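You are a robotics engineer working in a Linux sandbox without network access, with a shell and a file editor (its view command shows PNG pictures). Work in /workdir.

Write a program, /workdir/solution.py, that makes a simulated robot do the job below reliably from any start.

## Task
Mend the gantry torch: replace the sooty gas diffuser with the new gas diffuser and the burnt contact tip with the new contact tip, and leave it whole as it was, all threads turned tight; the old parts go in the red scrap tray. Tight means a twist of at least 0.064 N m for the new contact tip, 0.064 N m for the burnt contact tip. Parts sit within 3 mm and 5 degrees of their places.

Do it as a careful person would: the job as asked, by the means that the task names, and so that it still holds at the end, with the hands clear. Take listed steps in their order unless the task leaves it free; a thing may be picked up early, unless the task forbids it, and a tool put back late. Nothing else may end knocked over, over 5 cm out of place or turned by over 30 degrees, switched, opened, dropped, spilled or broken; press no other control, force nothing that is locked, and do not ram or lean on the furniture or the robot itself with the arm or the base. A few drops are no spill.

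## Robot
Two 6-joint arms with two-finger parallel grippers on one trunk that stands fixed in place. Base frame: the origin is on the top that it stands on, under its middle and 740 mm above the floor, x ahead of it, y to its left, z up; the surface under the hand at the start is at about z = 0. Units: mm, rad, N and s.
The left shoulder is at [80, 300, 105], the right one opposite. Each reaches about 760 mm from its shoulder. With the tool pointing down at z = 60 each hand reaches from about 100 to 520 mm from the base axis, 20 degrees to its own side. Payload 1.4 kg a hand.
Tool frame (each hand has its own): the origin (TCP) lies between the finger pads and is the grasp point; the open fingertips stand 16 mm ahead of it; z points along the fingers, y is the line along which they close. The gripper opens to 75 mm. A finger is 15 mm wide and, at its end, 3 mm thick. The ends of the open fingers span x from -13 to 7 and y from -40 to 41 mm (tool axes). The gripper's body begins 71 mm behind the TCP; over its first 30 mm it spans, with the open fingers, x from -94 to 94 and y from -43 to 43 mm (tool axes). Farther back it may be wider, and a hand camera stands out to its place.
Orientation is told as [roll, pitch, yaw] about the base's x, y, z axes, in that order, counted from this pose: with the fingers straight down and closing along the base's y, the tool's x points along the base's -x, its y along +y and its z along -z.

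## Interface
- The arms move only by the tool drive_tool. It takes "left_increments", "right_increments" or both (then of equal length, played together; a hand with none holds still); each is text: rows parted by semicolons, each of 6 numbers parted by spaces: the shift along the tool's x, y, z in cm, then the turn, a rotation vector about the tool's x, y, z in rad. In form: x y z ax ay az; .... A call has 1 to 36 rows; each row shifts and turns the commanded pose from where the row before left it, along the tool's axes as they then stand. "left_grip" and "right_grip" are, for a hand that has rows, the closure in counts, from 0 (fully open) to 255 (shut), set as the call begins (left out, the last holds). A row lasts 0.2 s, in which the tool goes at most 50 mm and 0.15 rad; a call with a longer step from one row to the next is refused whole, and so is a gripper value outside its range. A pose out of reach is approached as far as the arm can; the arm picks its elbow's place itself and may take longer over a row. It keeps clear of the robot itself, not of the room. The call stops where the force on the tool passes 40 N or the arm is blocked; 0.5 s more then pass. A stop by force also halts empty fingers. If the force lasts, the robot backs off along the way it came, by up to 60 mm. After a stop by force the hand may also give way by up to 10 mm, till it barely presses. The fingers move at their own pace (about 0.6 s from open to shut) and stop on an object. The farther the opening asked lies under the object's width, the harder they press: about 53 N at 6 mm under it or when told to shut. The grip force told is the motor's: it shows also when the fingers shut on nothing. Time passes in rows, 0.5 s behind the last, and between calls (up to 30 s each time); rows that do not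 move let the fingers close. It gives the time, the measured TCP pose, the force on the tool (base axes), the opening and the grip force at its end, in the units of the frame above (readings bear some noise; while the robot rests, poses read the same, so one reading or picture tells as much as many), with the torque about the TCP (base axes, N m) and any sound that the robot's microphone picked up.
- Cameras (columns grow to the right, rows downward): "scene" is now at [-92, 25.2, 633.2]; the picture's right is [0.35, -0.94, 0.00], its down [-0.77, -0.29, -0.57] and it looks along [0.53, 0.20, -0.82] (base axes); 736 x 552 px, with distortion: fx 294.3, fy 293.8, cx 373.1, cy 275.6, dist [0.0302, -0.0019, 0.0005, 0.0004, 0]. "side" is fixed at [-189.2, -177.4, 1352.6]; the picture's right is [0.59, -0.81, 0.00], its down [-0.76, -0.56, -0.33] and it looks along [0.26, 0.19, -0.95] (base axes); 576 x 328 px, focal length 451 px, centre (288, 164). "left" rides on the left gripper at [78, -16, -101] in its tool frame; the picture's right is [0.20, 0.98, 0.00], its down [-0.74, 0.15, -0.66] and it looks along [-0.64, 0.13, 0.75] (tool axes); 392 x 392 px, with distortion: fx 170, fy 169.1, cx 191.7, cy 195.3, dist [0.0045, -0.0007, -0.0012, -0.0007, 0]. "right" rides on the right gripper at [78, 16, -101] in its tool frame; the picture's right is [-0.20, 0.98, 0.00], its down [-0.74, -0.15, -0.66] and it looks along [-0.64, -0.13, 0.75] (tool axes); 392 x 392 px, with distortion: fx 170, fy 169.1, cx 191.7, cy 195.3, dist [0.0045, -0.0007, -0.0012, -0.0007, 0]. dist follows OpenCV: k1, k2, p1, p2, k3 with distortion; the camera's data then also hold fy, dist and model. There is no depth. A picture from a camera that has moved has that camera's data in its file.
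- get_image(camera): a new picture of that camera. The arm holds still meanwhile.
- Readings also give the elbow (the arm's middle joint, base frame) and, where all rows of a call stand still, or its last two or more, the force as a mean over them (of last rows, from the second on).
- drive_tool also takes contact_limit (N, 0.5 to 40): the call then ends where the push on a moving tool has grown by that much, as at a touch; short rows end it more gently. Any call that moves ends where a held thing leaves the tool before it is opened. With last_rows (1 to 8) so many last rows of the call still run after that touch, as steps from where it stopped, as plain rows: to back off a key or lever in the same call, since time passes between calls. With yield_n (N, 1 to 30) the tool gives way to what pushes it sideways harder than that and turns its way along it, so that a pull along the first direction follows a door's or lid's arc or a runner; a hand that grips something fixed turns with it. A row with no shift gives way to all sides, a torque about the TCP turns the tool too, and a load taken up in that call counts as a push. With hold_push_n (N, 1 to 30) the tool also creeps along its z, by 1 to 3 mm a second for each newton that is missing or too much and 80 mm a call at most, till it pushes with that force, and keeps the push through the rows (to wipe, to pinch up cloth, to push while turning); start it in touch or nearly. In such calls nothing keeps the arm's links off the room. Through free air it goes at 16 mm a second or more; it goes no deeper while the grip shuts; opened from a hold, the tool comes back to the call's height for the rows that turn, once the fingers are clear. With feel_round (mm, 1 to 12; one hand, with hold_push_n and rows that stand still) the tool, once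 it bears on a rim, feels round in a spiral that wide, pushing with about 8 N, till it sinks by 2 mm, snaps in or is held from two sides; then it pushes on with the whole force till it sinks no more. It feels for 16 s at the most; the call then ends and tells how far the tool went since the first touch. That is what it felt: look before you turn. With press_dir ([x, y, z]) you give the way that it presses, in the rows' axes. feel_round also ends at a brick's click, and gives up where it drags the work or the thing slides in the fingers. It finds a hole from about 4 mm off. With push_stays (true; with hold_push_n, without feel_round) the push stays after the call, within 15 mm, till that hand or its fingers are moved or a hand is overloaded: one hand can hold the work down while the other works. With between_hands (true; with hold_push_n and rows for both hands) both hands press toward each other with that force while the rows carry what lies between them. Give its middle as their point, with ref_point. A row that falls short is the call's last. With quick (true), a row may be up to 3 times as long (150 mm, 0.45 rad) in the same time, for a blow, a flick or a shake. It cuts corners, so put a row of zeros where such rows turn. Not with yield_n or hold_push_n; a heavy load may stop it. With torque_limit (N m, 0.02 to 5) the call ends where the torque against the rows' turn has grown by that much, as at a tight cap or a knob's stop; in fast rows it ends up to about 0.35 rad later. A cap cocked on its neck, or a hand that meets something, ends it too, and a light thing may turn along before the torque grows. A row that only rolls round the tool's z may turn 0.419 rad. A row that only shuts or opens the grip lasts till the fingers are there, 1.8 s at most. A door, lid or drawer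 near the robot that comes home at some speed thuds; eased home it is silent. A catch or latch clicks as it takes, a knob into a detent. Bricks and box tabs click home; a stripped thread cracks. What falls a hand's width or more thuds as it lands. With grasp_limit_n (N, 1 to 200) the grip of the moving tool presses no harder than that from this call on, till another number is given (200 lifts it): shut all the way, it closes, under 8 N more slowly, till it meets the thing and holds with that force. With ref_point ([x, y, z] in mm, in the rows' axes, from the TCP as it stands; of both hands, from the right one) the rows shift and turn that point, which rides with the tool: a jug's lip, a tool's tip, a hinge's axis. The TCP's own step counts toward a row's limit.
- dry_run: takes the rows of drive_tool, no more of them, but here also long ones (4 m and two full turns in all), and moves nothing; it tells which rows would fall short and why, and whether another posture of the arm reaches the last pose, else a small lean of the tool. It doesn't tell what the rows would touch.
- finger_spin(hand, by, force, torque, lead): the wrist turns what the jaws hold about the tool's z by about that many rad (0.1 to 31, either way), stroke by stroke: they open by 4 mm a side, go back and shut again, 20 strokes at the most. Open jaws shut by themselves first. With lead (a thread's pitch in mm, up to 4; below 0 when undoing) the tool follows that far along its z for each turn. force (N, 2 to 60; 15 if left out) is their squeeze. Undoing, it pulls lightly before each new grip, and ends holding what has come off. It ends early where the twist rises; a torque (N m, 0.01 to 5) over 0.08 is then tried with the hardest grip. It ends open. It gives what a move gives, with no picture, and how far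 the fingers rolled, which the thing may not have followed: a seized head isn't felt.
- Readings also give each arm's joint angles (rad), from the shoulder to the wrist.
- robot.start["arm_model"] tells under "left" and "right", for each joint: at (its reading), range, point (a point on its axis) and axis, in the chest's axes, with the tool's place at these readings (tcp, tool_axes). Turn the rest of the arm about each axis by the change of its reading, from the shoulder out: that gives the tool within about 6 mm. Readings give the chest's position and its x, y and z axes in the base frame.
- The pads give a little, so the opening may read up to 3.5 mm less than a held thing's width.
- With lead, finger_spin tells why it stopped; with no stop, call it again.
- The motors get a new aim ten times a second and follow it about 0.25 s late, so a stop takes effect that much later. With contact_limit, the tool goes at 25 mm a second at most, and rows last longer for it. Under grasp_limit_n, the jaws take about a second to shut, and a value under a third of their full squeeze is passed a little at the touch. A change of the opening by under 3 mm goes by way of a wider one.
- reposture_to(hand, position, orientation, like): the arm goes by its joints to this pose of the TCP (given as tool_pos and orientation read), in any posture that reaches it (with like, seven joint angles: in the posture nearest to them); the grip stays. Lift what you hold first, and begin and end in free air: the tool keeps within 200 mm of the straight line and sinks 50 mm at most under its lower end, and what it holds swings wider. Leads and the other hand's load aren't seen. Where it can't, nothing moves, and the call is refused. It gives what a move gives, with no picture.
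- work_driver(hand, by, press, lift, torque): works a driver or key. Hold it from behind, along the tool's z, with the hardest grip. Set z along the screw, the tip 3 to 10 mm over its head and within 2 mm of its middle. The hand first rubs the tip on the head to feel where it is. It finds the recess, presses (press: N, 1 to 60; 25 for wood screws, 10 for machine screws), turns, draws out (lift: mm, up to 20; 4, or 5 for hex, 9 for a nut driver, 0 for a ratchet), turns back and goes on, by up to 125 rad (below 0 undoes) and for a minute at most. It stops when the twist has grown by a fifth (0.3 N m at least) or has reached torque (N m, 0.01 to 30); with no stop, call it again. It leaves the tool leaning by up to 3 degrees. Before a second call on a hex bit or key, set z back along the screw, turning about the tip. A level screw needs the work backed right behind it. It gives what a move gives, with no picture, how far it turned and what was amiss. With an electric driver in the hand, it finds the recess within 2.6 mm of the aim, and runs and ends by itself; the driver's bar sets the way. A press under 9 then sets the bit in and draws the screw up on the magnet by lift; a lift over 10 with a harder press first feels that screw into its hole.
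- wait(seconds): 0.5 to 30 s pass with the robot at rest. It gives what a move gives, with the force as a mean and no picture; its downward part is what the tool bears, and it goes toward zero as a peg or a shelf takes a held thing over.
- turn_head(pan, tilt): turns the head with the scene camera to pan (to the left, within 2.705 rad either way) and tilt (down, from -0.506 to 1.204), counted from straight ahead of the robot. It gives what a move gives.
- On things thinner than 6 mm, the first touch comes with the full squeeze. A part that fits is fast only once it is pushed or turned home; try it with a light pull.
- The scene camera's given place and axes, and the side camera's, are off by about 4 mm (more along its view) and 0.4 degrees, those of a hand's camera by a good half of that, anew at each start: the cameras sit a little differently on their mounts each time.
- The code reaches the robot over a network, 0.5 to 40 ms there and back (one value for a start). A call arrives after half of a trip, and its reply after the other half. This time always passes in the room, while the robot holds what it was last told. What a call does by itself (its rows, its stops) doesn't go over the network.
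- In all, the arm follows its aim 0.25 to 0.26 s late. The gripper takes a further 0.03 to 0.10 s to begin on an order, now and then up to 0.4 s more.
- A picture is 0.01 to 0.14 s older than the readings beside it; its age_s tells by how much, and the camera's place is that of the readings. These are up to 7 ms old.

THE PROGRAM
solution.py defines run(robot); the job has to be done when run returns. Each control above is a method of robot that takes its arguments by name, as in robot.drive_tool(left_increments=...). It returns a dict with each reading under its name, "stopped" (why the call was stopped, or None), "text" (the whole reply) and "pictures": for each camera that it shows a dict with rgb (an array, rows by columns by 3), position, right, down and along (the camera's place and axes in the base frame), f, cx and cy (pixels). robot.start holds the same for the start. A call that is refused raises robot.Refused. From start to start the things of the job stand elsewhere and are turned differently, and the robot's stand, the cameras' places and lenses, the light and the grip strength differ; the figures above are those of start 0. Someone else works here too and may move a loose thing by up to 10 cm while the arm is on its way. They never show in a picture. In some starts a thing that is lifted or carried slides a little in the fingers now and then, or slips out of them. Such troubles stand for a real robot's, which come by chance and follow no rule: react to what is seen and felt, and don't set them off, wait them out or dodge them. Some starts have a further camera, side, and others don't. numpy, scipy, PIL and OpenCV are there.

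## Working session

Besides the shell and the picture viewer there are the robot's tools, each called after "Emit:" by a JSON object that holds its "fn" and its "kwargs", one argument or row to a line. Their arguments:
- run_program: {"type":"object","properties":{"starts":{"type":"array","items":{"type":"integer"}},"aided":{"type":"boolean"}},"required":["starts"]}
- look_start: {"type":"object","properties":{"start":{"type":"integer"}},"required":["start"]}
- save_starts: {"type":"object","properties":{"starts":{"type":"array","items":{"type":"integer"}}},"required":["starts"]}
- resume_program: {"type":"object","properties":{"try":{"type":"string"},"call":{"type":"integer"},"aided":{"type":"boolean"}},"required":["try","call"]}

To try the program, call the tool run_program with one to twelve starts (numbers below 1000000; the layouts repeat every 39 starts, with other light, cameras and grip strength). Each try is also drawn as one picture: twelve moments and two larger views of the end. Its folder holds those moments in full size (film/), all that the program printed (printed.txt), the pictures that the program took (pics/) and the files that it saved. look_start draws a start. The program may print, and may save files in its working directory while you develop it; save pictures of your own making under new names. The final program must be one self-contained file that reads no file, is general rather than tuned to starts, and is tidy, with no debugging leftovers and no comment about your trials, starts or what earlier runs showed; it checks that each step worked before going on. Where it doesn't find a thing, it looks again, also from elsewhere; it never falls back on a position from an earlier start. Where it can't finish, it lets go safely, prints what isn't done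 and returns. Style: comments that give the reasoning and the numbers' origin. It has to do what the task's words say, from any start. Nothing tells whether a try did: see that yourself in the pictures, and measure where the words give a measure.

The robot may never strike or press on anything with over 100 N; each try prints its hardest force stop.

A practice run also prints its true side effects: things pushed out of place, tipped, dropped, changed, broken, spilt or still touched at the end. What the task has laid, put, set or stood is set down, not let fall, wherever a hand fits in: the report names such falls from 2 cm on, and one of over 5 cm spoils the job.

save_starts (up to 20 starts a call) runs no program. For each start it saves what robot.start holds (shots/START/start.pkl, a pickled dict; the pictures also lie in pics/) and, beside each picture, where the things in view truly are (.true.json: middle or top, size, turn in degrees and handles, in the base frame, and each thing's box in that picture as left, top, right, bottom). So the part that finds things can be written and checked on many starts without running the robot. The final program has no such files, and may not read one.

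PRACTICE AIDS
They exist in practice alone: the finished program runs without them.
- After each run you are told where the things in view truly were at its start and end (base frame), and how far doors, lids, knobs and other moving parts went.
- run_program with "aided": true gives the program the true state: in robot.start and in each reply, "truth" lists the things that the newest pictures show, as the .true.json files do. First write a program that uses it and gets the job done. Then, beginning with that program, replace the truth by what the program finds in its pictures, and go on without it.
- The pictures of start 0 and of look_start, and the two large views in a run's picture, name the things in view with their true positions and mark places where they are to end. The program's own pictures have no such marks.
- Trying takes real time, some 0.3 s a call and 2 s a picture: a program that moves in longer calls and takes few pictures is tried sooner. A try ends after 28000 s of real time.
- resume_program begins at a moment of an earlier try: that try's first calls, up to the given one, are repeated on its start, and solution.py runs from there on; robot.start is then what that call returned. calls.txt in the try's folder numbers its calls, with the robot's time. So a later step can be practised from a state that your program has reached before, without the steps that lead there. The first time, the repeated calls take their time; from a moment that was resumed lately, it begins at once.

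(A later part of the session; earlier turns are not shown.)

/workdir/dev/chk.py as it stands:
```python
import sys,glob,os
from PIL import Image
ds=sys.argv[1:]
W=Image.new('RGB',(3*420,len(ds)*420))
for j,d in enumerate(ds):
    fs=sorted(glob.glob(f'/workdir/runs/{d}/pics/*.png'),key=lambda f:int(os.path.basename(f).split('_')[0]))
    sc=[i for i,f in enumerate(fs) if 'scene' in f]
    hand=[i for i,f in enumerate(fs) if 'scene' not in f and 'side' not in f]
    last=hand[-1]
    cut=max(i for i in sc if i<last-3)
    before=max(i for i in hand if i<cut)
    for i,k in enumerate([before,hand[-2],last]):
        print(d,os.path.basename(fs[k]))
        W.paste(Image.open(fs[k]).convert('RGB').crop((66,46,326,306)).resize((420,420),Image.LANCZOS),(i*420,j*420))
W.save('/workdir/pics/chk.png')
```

```bash
cd /workdir; cmp solution.py dev/solution_v7.py && echo same; ls runs/084_start1114/pics | grep png | tail -32 | tr '\n' ' '; echo; tail -110 runs/084_start1114/calls.txt | cut -c1-120 | tr '\n' ';'; echo; sed -n 112,200p dev/k_steps.py; sed -n 320,410p dev/k_steps.py
```

```text
same
238_scene.png 243_left.png 245_left.png 259_left.png 261_left.png 275_left.png 278_scene.png 282_right.png 284_right.png 293_right.png 295_right.png 343_scene.png 347_left.png 378_left.png 406_left.png 453_left.png 471_left.png 477_scene.png 481_left.png 483_left.png 498_left.png 500_left.png 519_left.png 528_scene.png 533_left.png 535_left.png 542_left.png 544_left.png 564_left.png 578_left.png 581_scene.png 582_scene.png 
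422 897.0 s drive_tool;423 897.0 s get_image;424 897.1 s dry_run;425 903.2 s drive_tool;426 903.9 s reposture_to;427 905.5 s drive_tool;428 905.5 s get_image;429 907.9 s drive_tool;430 908.0 s dry_run;431 914.7 s drive_tool;432 914.7 s get_image;433 917.1 s drive_tool;434 917.1 s get_image;435 919.1 s drive_tool;436 920.6 s drive_tool;437 922.3 s drive_tool;438 923.8 s drive_tool;439 925.3 s drive_tool;440 926.9 s drive_tool;441 928.4 s drive_tool;442 929.9 s drive_tool;443 931.4 s drive_tool;444 932.9 s drive_tool;445 935.7 s drive_tool;446 938.4 s drive_tool;447 938.5 s dry_run;448 943.2 s drive_tool;449 943.2 s get_image;450 944.9 s drive_tool;451 944.9 s get_image;452 946.5 s drive_tool;453 948.0 s drive_tool;454 949.5 s drive_tool;455 951.0 s drive_tool;456 952.6 s drive_tool;457 954.1 s drive_tool;458 955.6 s drive_tool;459 957.1 s drive_tool;460 959.1 s wait;461 959.1 s dry_run;462 960.9 s drive_tool;463 961.6 s reposture_to;464 961.6 s dry_run;465 968.0 s drive_tool;466 968.2 s dry_run;467 975.9 s drive_tool;468 977.4 s drive_tool;469 977.4 s get_image;470 979.9 s drive_tool;471 981.8 s drive_tool;472 983.4 s drive_tool;473 984.7 s drive_tool;474 987.4 s drive_tool;475 987.5 s dry_run;476 995.3 s drive_tool;477 997.0 s drive_tool;478 997.0 s get_image;479 999.5 s drive_tool;480 999.7 s dry_run;481 1007.4 s drive_tool;482 1009.3 s drive_tool;483 1009.3 s get_image;484 1011.6 s drive_tool;485 1011.6 s get_image;486 1013.9 s drive_tool;487 1015.4 s drive_tool;488 1018.2 s drive_tool;489 1020.9 s drive_tool;490 1021.0 s dry_run;491 1025.7 s drive_tool;492 1025.7 s get_image;493 1027.5 s drive_tool;494 1027.5 s get_image;495 1029.1 s drive_tool;496 1030.6 s drive_tool;497 1032.1 s drive_tool;498 1033.8 s drive_tool;499 1036.1 s drive_tool;500 1037.6 s drive_tool;501 1039.1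 s drive_tool;502 1040.7 s drive_tool;503 1042.8 s drive_tool;504 1045.1 s drive_tool;505 1046.6 s drive_tool;506 1048.0 s drive_tool;507 1050.3 s drive_tool;508 1050.3 s dry_run;509 1056.6 s drive_tool;510 1058.2 s drive_tool;511 1058.3 s dry_run;512 1064.4 s drive_tool;513 1064.4 s get_image;514 1066.8 s drive_tool;515 1068.3 s drive_tool;516 1069.8 s drive_tool;517 1072.3 s drive_tool;518 1074.5 s drive_tool;519 1076.6 s drive_tool;520 1078.9 s drive_tool;521 1081.5 s drive_tool;522 1084.2 s drive_tool;523 1087.1 s drive_tool;524 1088.6 s drive_tool;525 1090.0 s drive_tool;526 1092.3 s drive_tool;527 1092.3 s get_image;528 1092.4 s dry_run;529 1098.5 s drive_tool;530 1098.5 s get_image;531 1099.0 s get_image;

    # -- putting parts on

    def foot_height(self, arm):
        return (arm.hand @ arm.held)[2, 3]

    def tries(self, arm, entry, depth, twist=0.0):
        """Brings the load over the torch and lowers it at one place after another, aiming
        `depth` below the height `entry` at which it may catch. Yields each time, with the
        hand's pose for its foot at height 0."""
        part = arm.load
        _, way, _ = self.bring(arm, [part.home], twist)
        clear = max(entry, *(other.seat + other.length for other in self.things if other.mounted), HOLDER_TOP) + 5
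        for count, offset in enumerate(HOPS):
            if count in (5, 10):  # it may have slid since it was measured
                arm.move(raised(arm.hand, way.hover[2, 3] - arm.hand[2, 3]), stride=10.0)
                self.measure_load(arm, self.look(arm))
            hand = about_axis(way.spin) @ pose((*HOP * np.array(offset), 0)) @ inverse(arm.held)
            if count % 5 == 0:
                arm.move(raised(hand, clear + 7), stride=10.0)  # untrimmed, a move may end so much too low
                self.look(arm)
                arm.settle(raised(hand, clear), 0.8, arm.held[:3, 3])
            arm.move(raised(hand, entry + 4), stride=10.0)
            arm.settle(raised(hand, entry + 4), 0.5, arm.held[:3, 3], height=1.2)
            arm.move(raised(hand, entry - depth), stride=3.0, free=False)
            self.check_grip(arm, part)
            stopped_at = self.foot_height(arm)
            yield hand
            if count < 2 and abs(stopped_at - entry) < 4:
                # It stood on the rim, whose height is known. That tells where it sits along the
                # camera's line of sight (doubt 2 mm; the height is felt to 0.5 mm).
                sight = unit(carry(arm.held, part.middle) - arm.mount[:3, 3])
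                rise = sight @ hand[2, :3]
                arm.held = pose(sight * (entry - stopped_at) * rise / (rise**2 + (0.5 / 2) ** 2)) @ arm.held
            arm.move(raised(arm.hand, entry + 5 - self.foot_height(arm)), stride=4.0, free=False)
        raise Trouble(f"the {part.name} does not go on")

    def leave_mounted(self, arm):
        part = arm.load
        part.mounted, part.frame = True, raised(part.home, part.play)
        self.let_go(arm, part, 55 * UP)

    def slide_on(self, arm, entry):
        """Slides the diffuser or the nozzle down the torch until it rests."""
        part = arm.load
        rest, jams = part.seat + part.play, 0
        for hand in self.tries(arm, entry, 8):
            if self.foot_height(arm) < entry - 2.8:  # on the rim it reads within 2 mm of the rim's height
                arm.move(raised(hand, rest - 3), stride=4.0, free=False)
                if self.foot_height(arm) < rest + 5:
                    return self.leave_mounted(arm)
                jams += 1
                if jams == 4:  # it is held aslant, and wants a fresh grip
                    raise Trouble(f"the {part.name} jams on the way down")

    def start_thread(self, arm):
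        """Sets the tip into the holder and turns it, until a pull shows that the thread has it."""
        for hand in self.tries(arm, HOLDER_TOP, 7, FIRST_TWIST):
            if norm((arm.hand @ arm.held - hand @ arm.held)[:2, 3]) < 3.2:  # else it has skidded on the rim
                arm.move(*[about_axis(FIRST_TWIST * i / 3) @ raised(hand, HOLDER_TOP - 7) for i in (1, 2, 3)], free=False)
            if self.holds_fast(arm):
                return self.leave_mounted(arm)

    def press_home(self, part):
        """Takes a fresh, centred grip and presses the nozzle over its O-rings. The joints give,
        so the aim goes ever deeper: one step beyond the snap, or to twice the rings' force."""
        # Under a lean of more than 0.28, the wrist gives enough to cock the nozzle.
        leans, opening = (0.15, 0.22, 0.28, 0.35, 0.42), part.width + 18
        plans = [Plan(way.cost + 100 * max(lean - 0.28, 0), arm, held, opening, way)
                 for lean, held in zip(leans, grips_on(part, leans)) for arm in self.arms
                 for way in self.ways(self.room(arm, part), part, part.frame, held, opening, empty=True)]
        plan = self.approach(part, sorted(plans, key=lambda plan: plan.cost))
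        arm, hand = plan.arm, plan.way.hand
        self.look(arm)
        self.grip_on_torch(arm, part, hand, plan.held, 40)
        snapped = False
        for depth in range(14, 50, 5):
            arm.move(raised(hand, -depth), stride=4.0, free=False)
            if snapped or arm.reply[arm.name + "_ft_force"][2] > 24:
                break
            snapped = "snap" in arm.reply["text"]
        snapped = snapped or "snap" in arm.reply["text"]
        self.let_go(arm, part, 55 * UP)
        return arm, snapped

    # -- the steps; each takes up from wherever an earlier go at it ended

    def locate(self, part):
        """Brings the knowledge of the bench up to date, and finds the part if it is lost."""
            self.start_thread(self.fetch(part, lambda arm: [part.home], twist=FIRST_TWIST))
            self.park()
        self.check_on_torch(self.tighten(part), part, True)

    def fit_nozzle(self):
        part = self.nozzle
        self.locate(part)
        if not part.mounted:
            self.slide_on(self.fetch(part, lambda arm: [part.home]), self.new_diffuser.seat + self.new_diffuser.length)
            self.park()
        arm, snapped = self.press_home(part)
        frame, agreeing = part.fit_outline(self.look(arm), arm, raised(part.home, 3), (0.5, 0.5, 6, 0.01, 0.01))
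        self.fitted = step_of(inverse(part.home) @ frame), agreeing  # dev
        proud = max(frame[2, 3] - part.seat, 0)  # a picture tells it to some 2 mm
        part.frame = raised(part.home, proud)
        if agreeing < 30:
            self.check_on_torch(arm, part, True)
        if proud > (5 if snapped else 2.5):
            raise Trouble("the nozzle is not home")

    def finish(self):
        """A last look at the bench, in case someone has taken the scrap out again."""
        self.scrap(self.old_tip)
        self.scrap(self.old_diffuser)
        self.park()

    def recover(self):
        """After trouble: whatever is still held is set down, and the arms are parked."""
        if self.base is None:
            return
        reply = self.robot.wait(seconds=1.5)  # jaws that have lost their part are shut by then
        for arm in self.arms:
            arm.take(reply)
            near_torch = norm(arm.hand[:2, 3]) < 40
            if not is_parked(arm):
                self.lost_over_torch |= near_torch
                arm.troubled.append(arm.link)
                arm.in_step = False  # at a joint's end, the robot may have cut the command short untold
            # What is let go this low stays on the bench, or strung on the torch.
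            borne = arm.hand[2, 3] < self.nozzle.length + near_torch * HOLDER_TOP
            if arm.load and not arm.holds(arm.load):
                arm.note_slide()
                if borne or not arm.holds(arm.load):
                    arm.load = None
            if arm.squeezes and not arm.load and borne:
                arm.jaws(arm.opening + 12)
        self.rise()
        self.park()
        for arm in self.arms:
            if arm.load:
                self.put_aside(arm)
        self.park()

    def prepare(self):
        if self.base is None:
            self.set_up()
        for arm in self.arms:
            if not arm.calibrated:
                self.calibrate(arm)
        for thing in self.tray, self.new_tip, self.new_diffuser:
            if thing.frame is None:
                self.search(thing)

    def attempt(self, name, step):
        self.lost_over_torch = False  # whether a missing part may have stayed on the torch
        for count in range(6):
            try:
                if count:
                    self.recover()
                step()
                return True
            except (Trouble, self.robot.Refused) as trouble:
                print(f"Trouble in the step '{name}': {trouble}")
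        return False

    def run(self):
        steps = [("find the torch, the tray and the new parts", self.prepare),
                 ("take the nozzle off", self.take_nozzle_off),
                 ("put the burnt contact tip in the scrap tray", lambda: self.scrap(self.old_tip)),
                 ("put the sooty gas diffuser in the scrap tray", lambda: self.scrap(self.old_diffuser)),
                 ("fit the new gas diffuser", self.fit_diffuser),
                 ("screw the new contact tip in tight", self.fit_tip),
                 ("put the nozzle back on", self.fit_nozzle),
                 ("check the scrap and take the hands clear", self.finish)]
        for index, (name, step) in enumerate(steps):
            if not self.attempt(name, step):
                self.attempt("let go safely", self.recover)
                print("Not done:", "; ".join(name for name, _ in steps[index:]))
                return
        print("The torch is mended.")
```

View /workdir/runs/084_start1114/film.png

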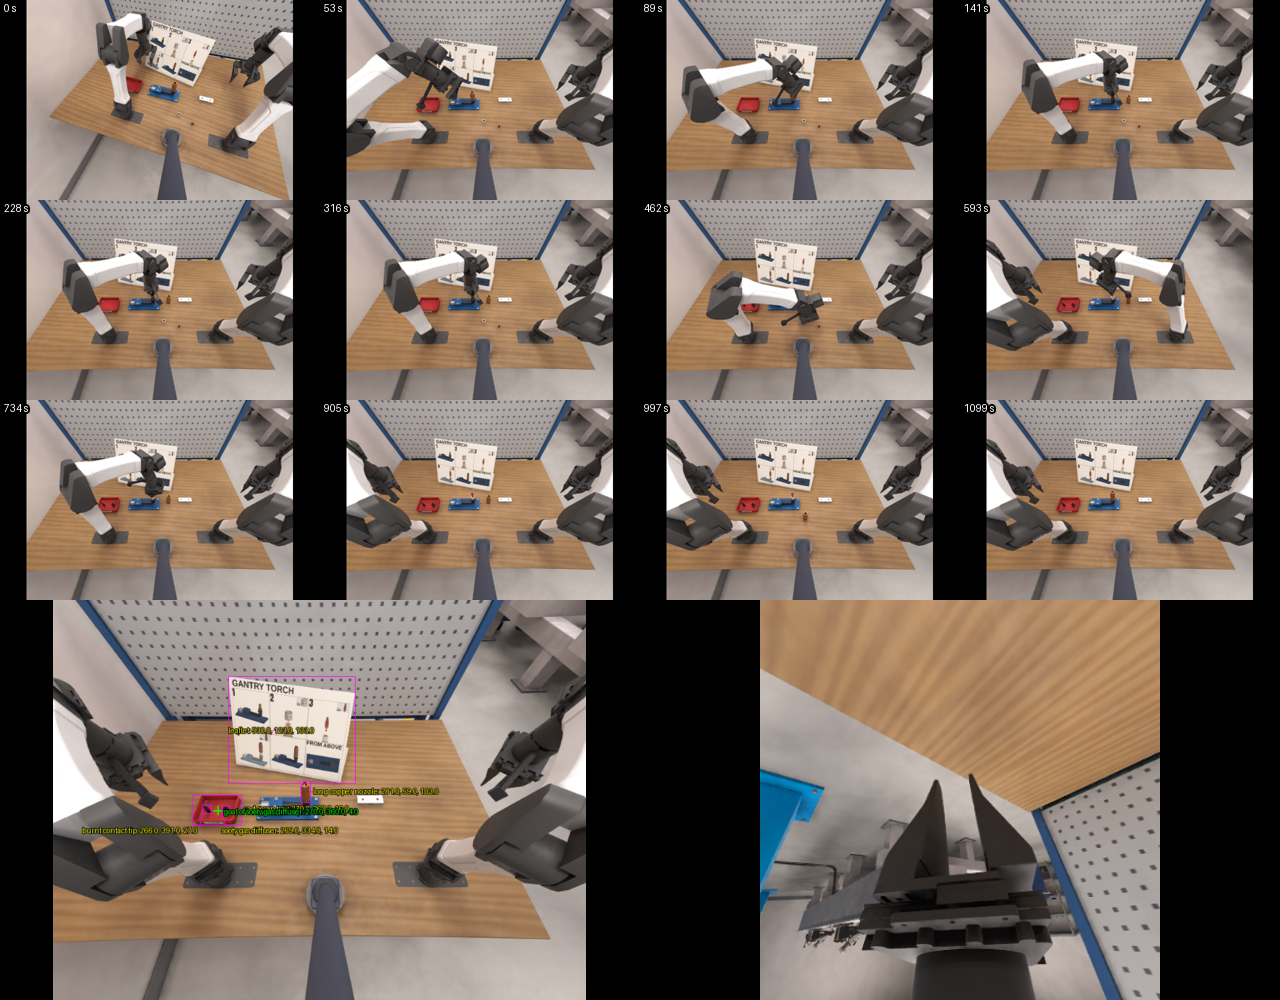

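```bash
cd /workdir; python3 dev/chk.py 084_start1084 084_start1090 084_start1105 084_start1114 >/dev/null; grep -n -E "# dev|self\.fitted|print\(" solution.py; python3 -m pyflakes solution.py 2>&1 | head; head -9 solution.py; cmp solution.py runs/084_start1114/solution.py && echo "identical to the tried file"; python3 -c "
from PIL import Image
import glob,os
W=Image.new('RGB',(4*400,2*300))
for j,d in enumerate(['084_start1090','084_start1105']):
    fs=sorted(glob.glob(f'runs/{d}/pics/*scene.png'),key=lambda f:int(os.path.basename(f).split('_')[0]))
    print(d,[os.path.basename(f)[:3] for f in fs])
"
```

```text
2279:                print(f"Trouble in the step '{name}': {trouble}")
2294:                print("Not done:", "; ".join(name for name, _ in steps[index:]))
2296:        print("The torch is mended.")
python3.13: No module named pyflakes
"""Mends the gantry torch: nozzle off, burnt tip and sooty diffuser into the scrap tray,
new diffuser on, new tip screwed in tight, nozzle pressed back on.

The arms' readings are off by degrees, while the parts fit within a millimetre or two. So the
hand cameras measure each arm's errors against the torch's blue plate, all through the job,
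and all moves are planned in joint angles, where the joints' friction can be allowed for.
Every step checks its result, and after trouble takes up from what is then seen.
"""

identical to the tried file
084_start1090 ['000', '010', '044', '066', '101', '102', '247', '283', '308', '337', '501', '560', '561']
084_start1105 ['000', '010', '043', '075', '076', '239', '263', '293', '321', '365', '528', '604', '605']
```

View /workdir/pics/chk.png

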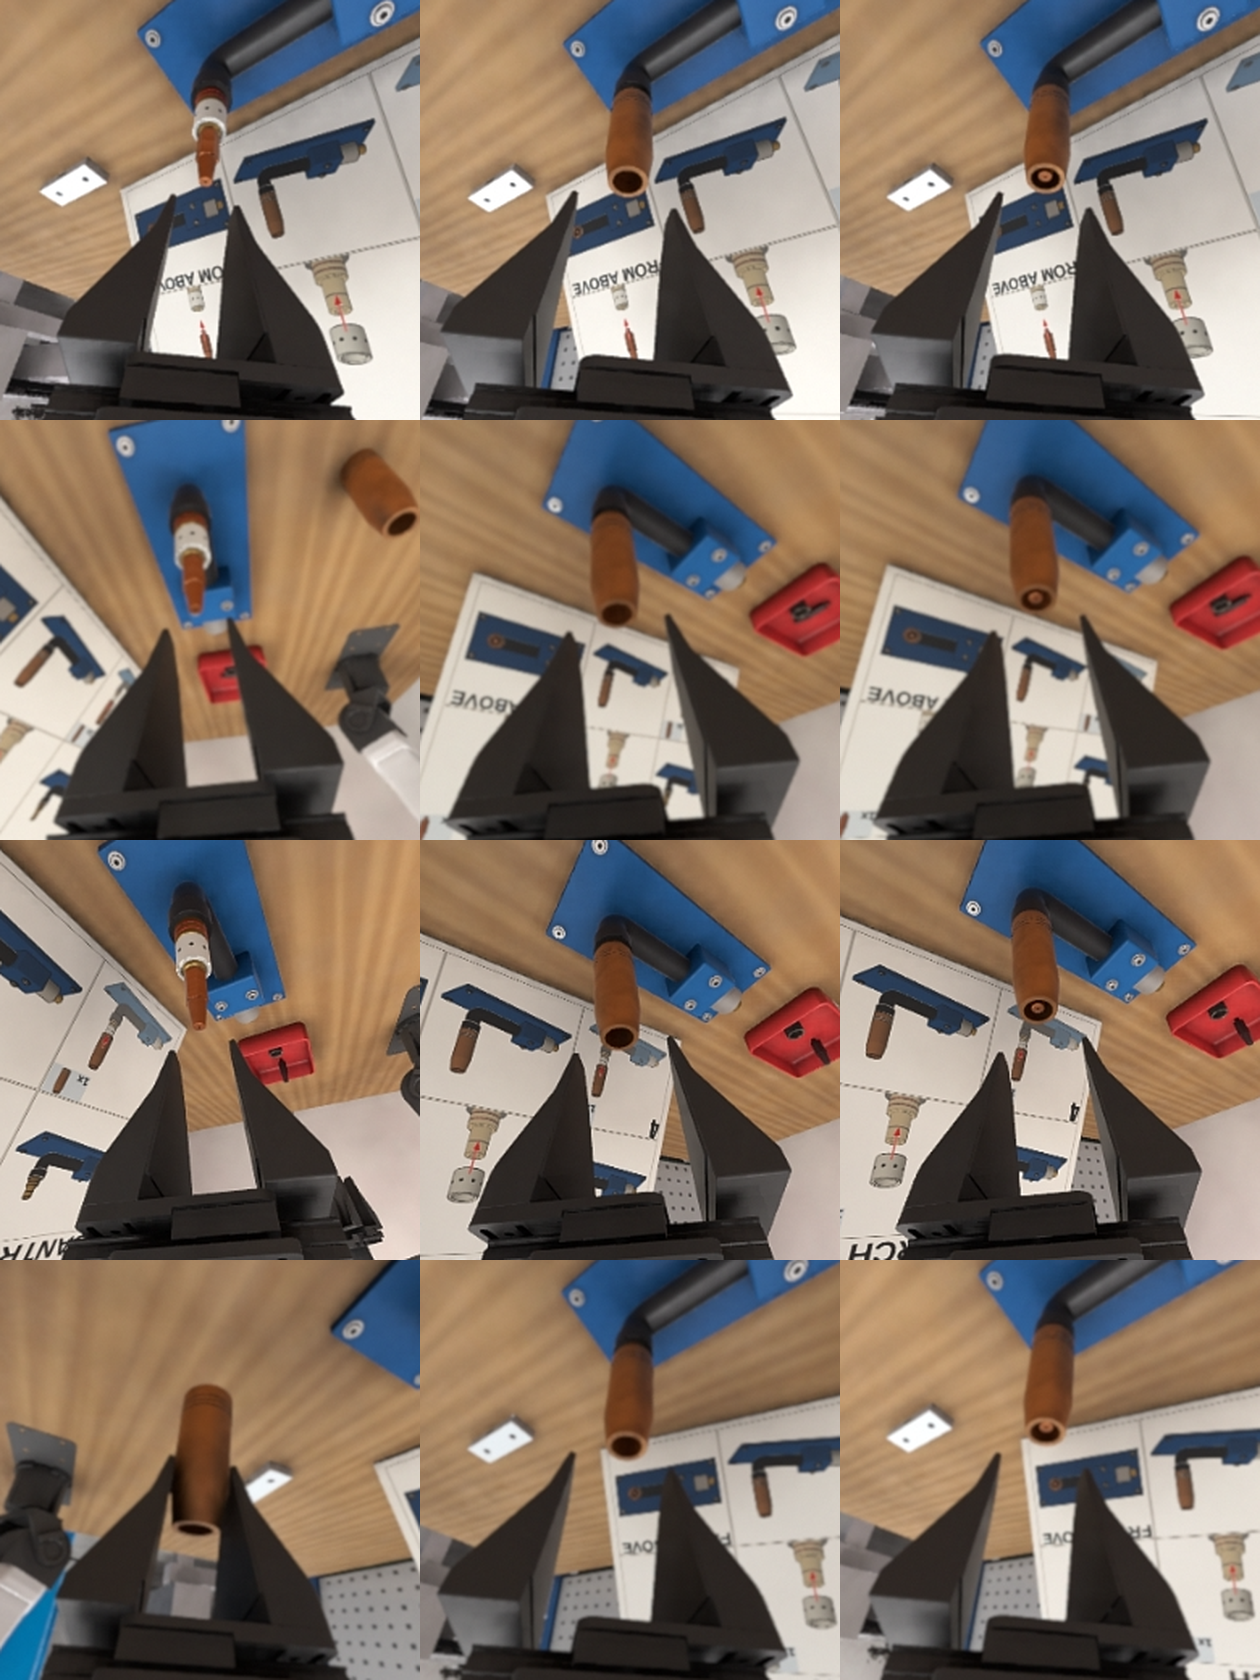

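```bash
cd /workdir; cmp solution.py runs/084_start1114/solution.py && cmp solution.py runs/081_start1001/solution.py && echo "solution.py is the tried file"; grep -l "The torch is mended" runs/08[124]_start1*/printed.txt | wc -l; grep -H "Trouble\|Not done" runs/08[124]_start1*/printed.txt | cut -c1-210
```

```text
solution.py is the tried file
36
runs/081_start1013/printed.txt:Trouble in the step 'take the nozzle off': the left arm stopped: stopped in row 12 (left hand): the held thing left the tool; the commanded pose is now the measured one
runs/084_start1090/printed.txt:Trouble in the step 'take the nozzle off': the right arm stopped: stopped in row 12 (right hand): the held thing left the tool; the commanded pose is now the measured one
runs/084_start1090/printed.txt:Trouble in the step 'put the burnt contact tip in the scrap tray': the left arm stopped: stopped in row 8 (left hand): the held thing left the tool; the commanded pose is now the 
runs/084_start1105/printed.txt:Trouble in the step 'put the sooty gas diffuser in the scrap tray': the left arm stopped: stopped in row 9 (left hand): the held thing left the tool; the commanded pose is now the
runs/084_start1105/printed.txt:Trouble in the step 'put the sooty gas diffuser in the scrap tray': the left arm stopped: stopped in row 8 (left hand): the held thing left the tool; the commanded pose is now the
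runs/084_start1114/printed.txt:Trouble in the step 'screw the new contact tip in tight': the right arm would meet the robot
runs/084_start1114/printed.txt:Trouble in the step 'put the nozzle back on': the left hand does not get to its place
```

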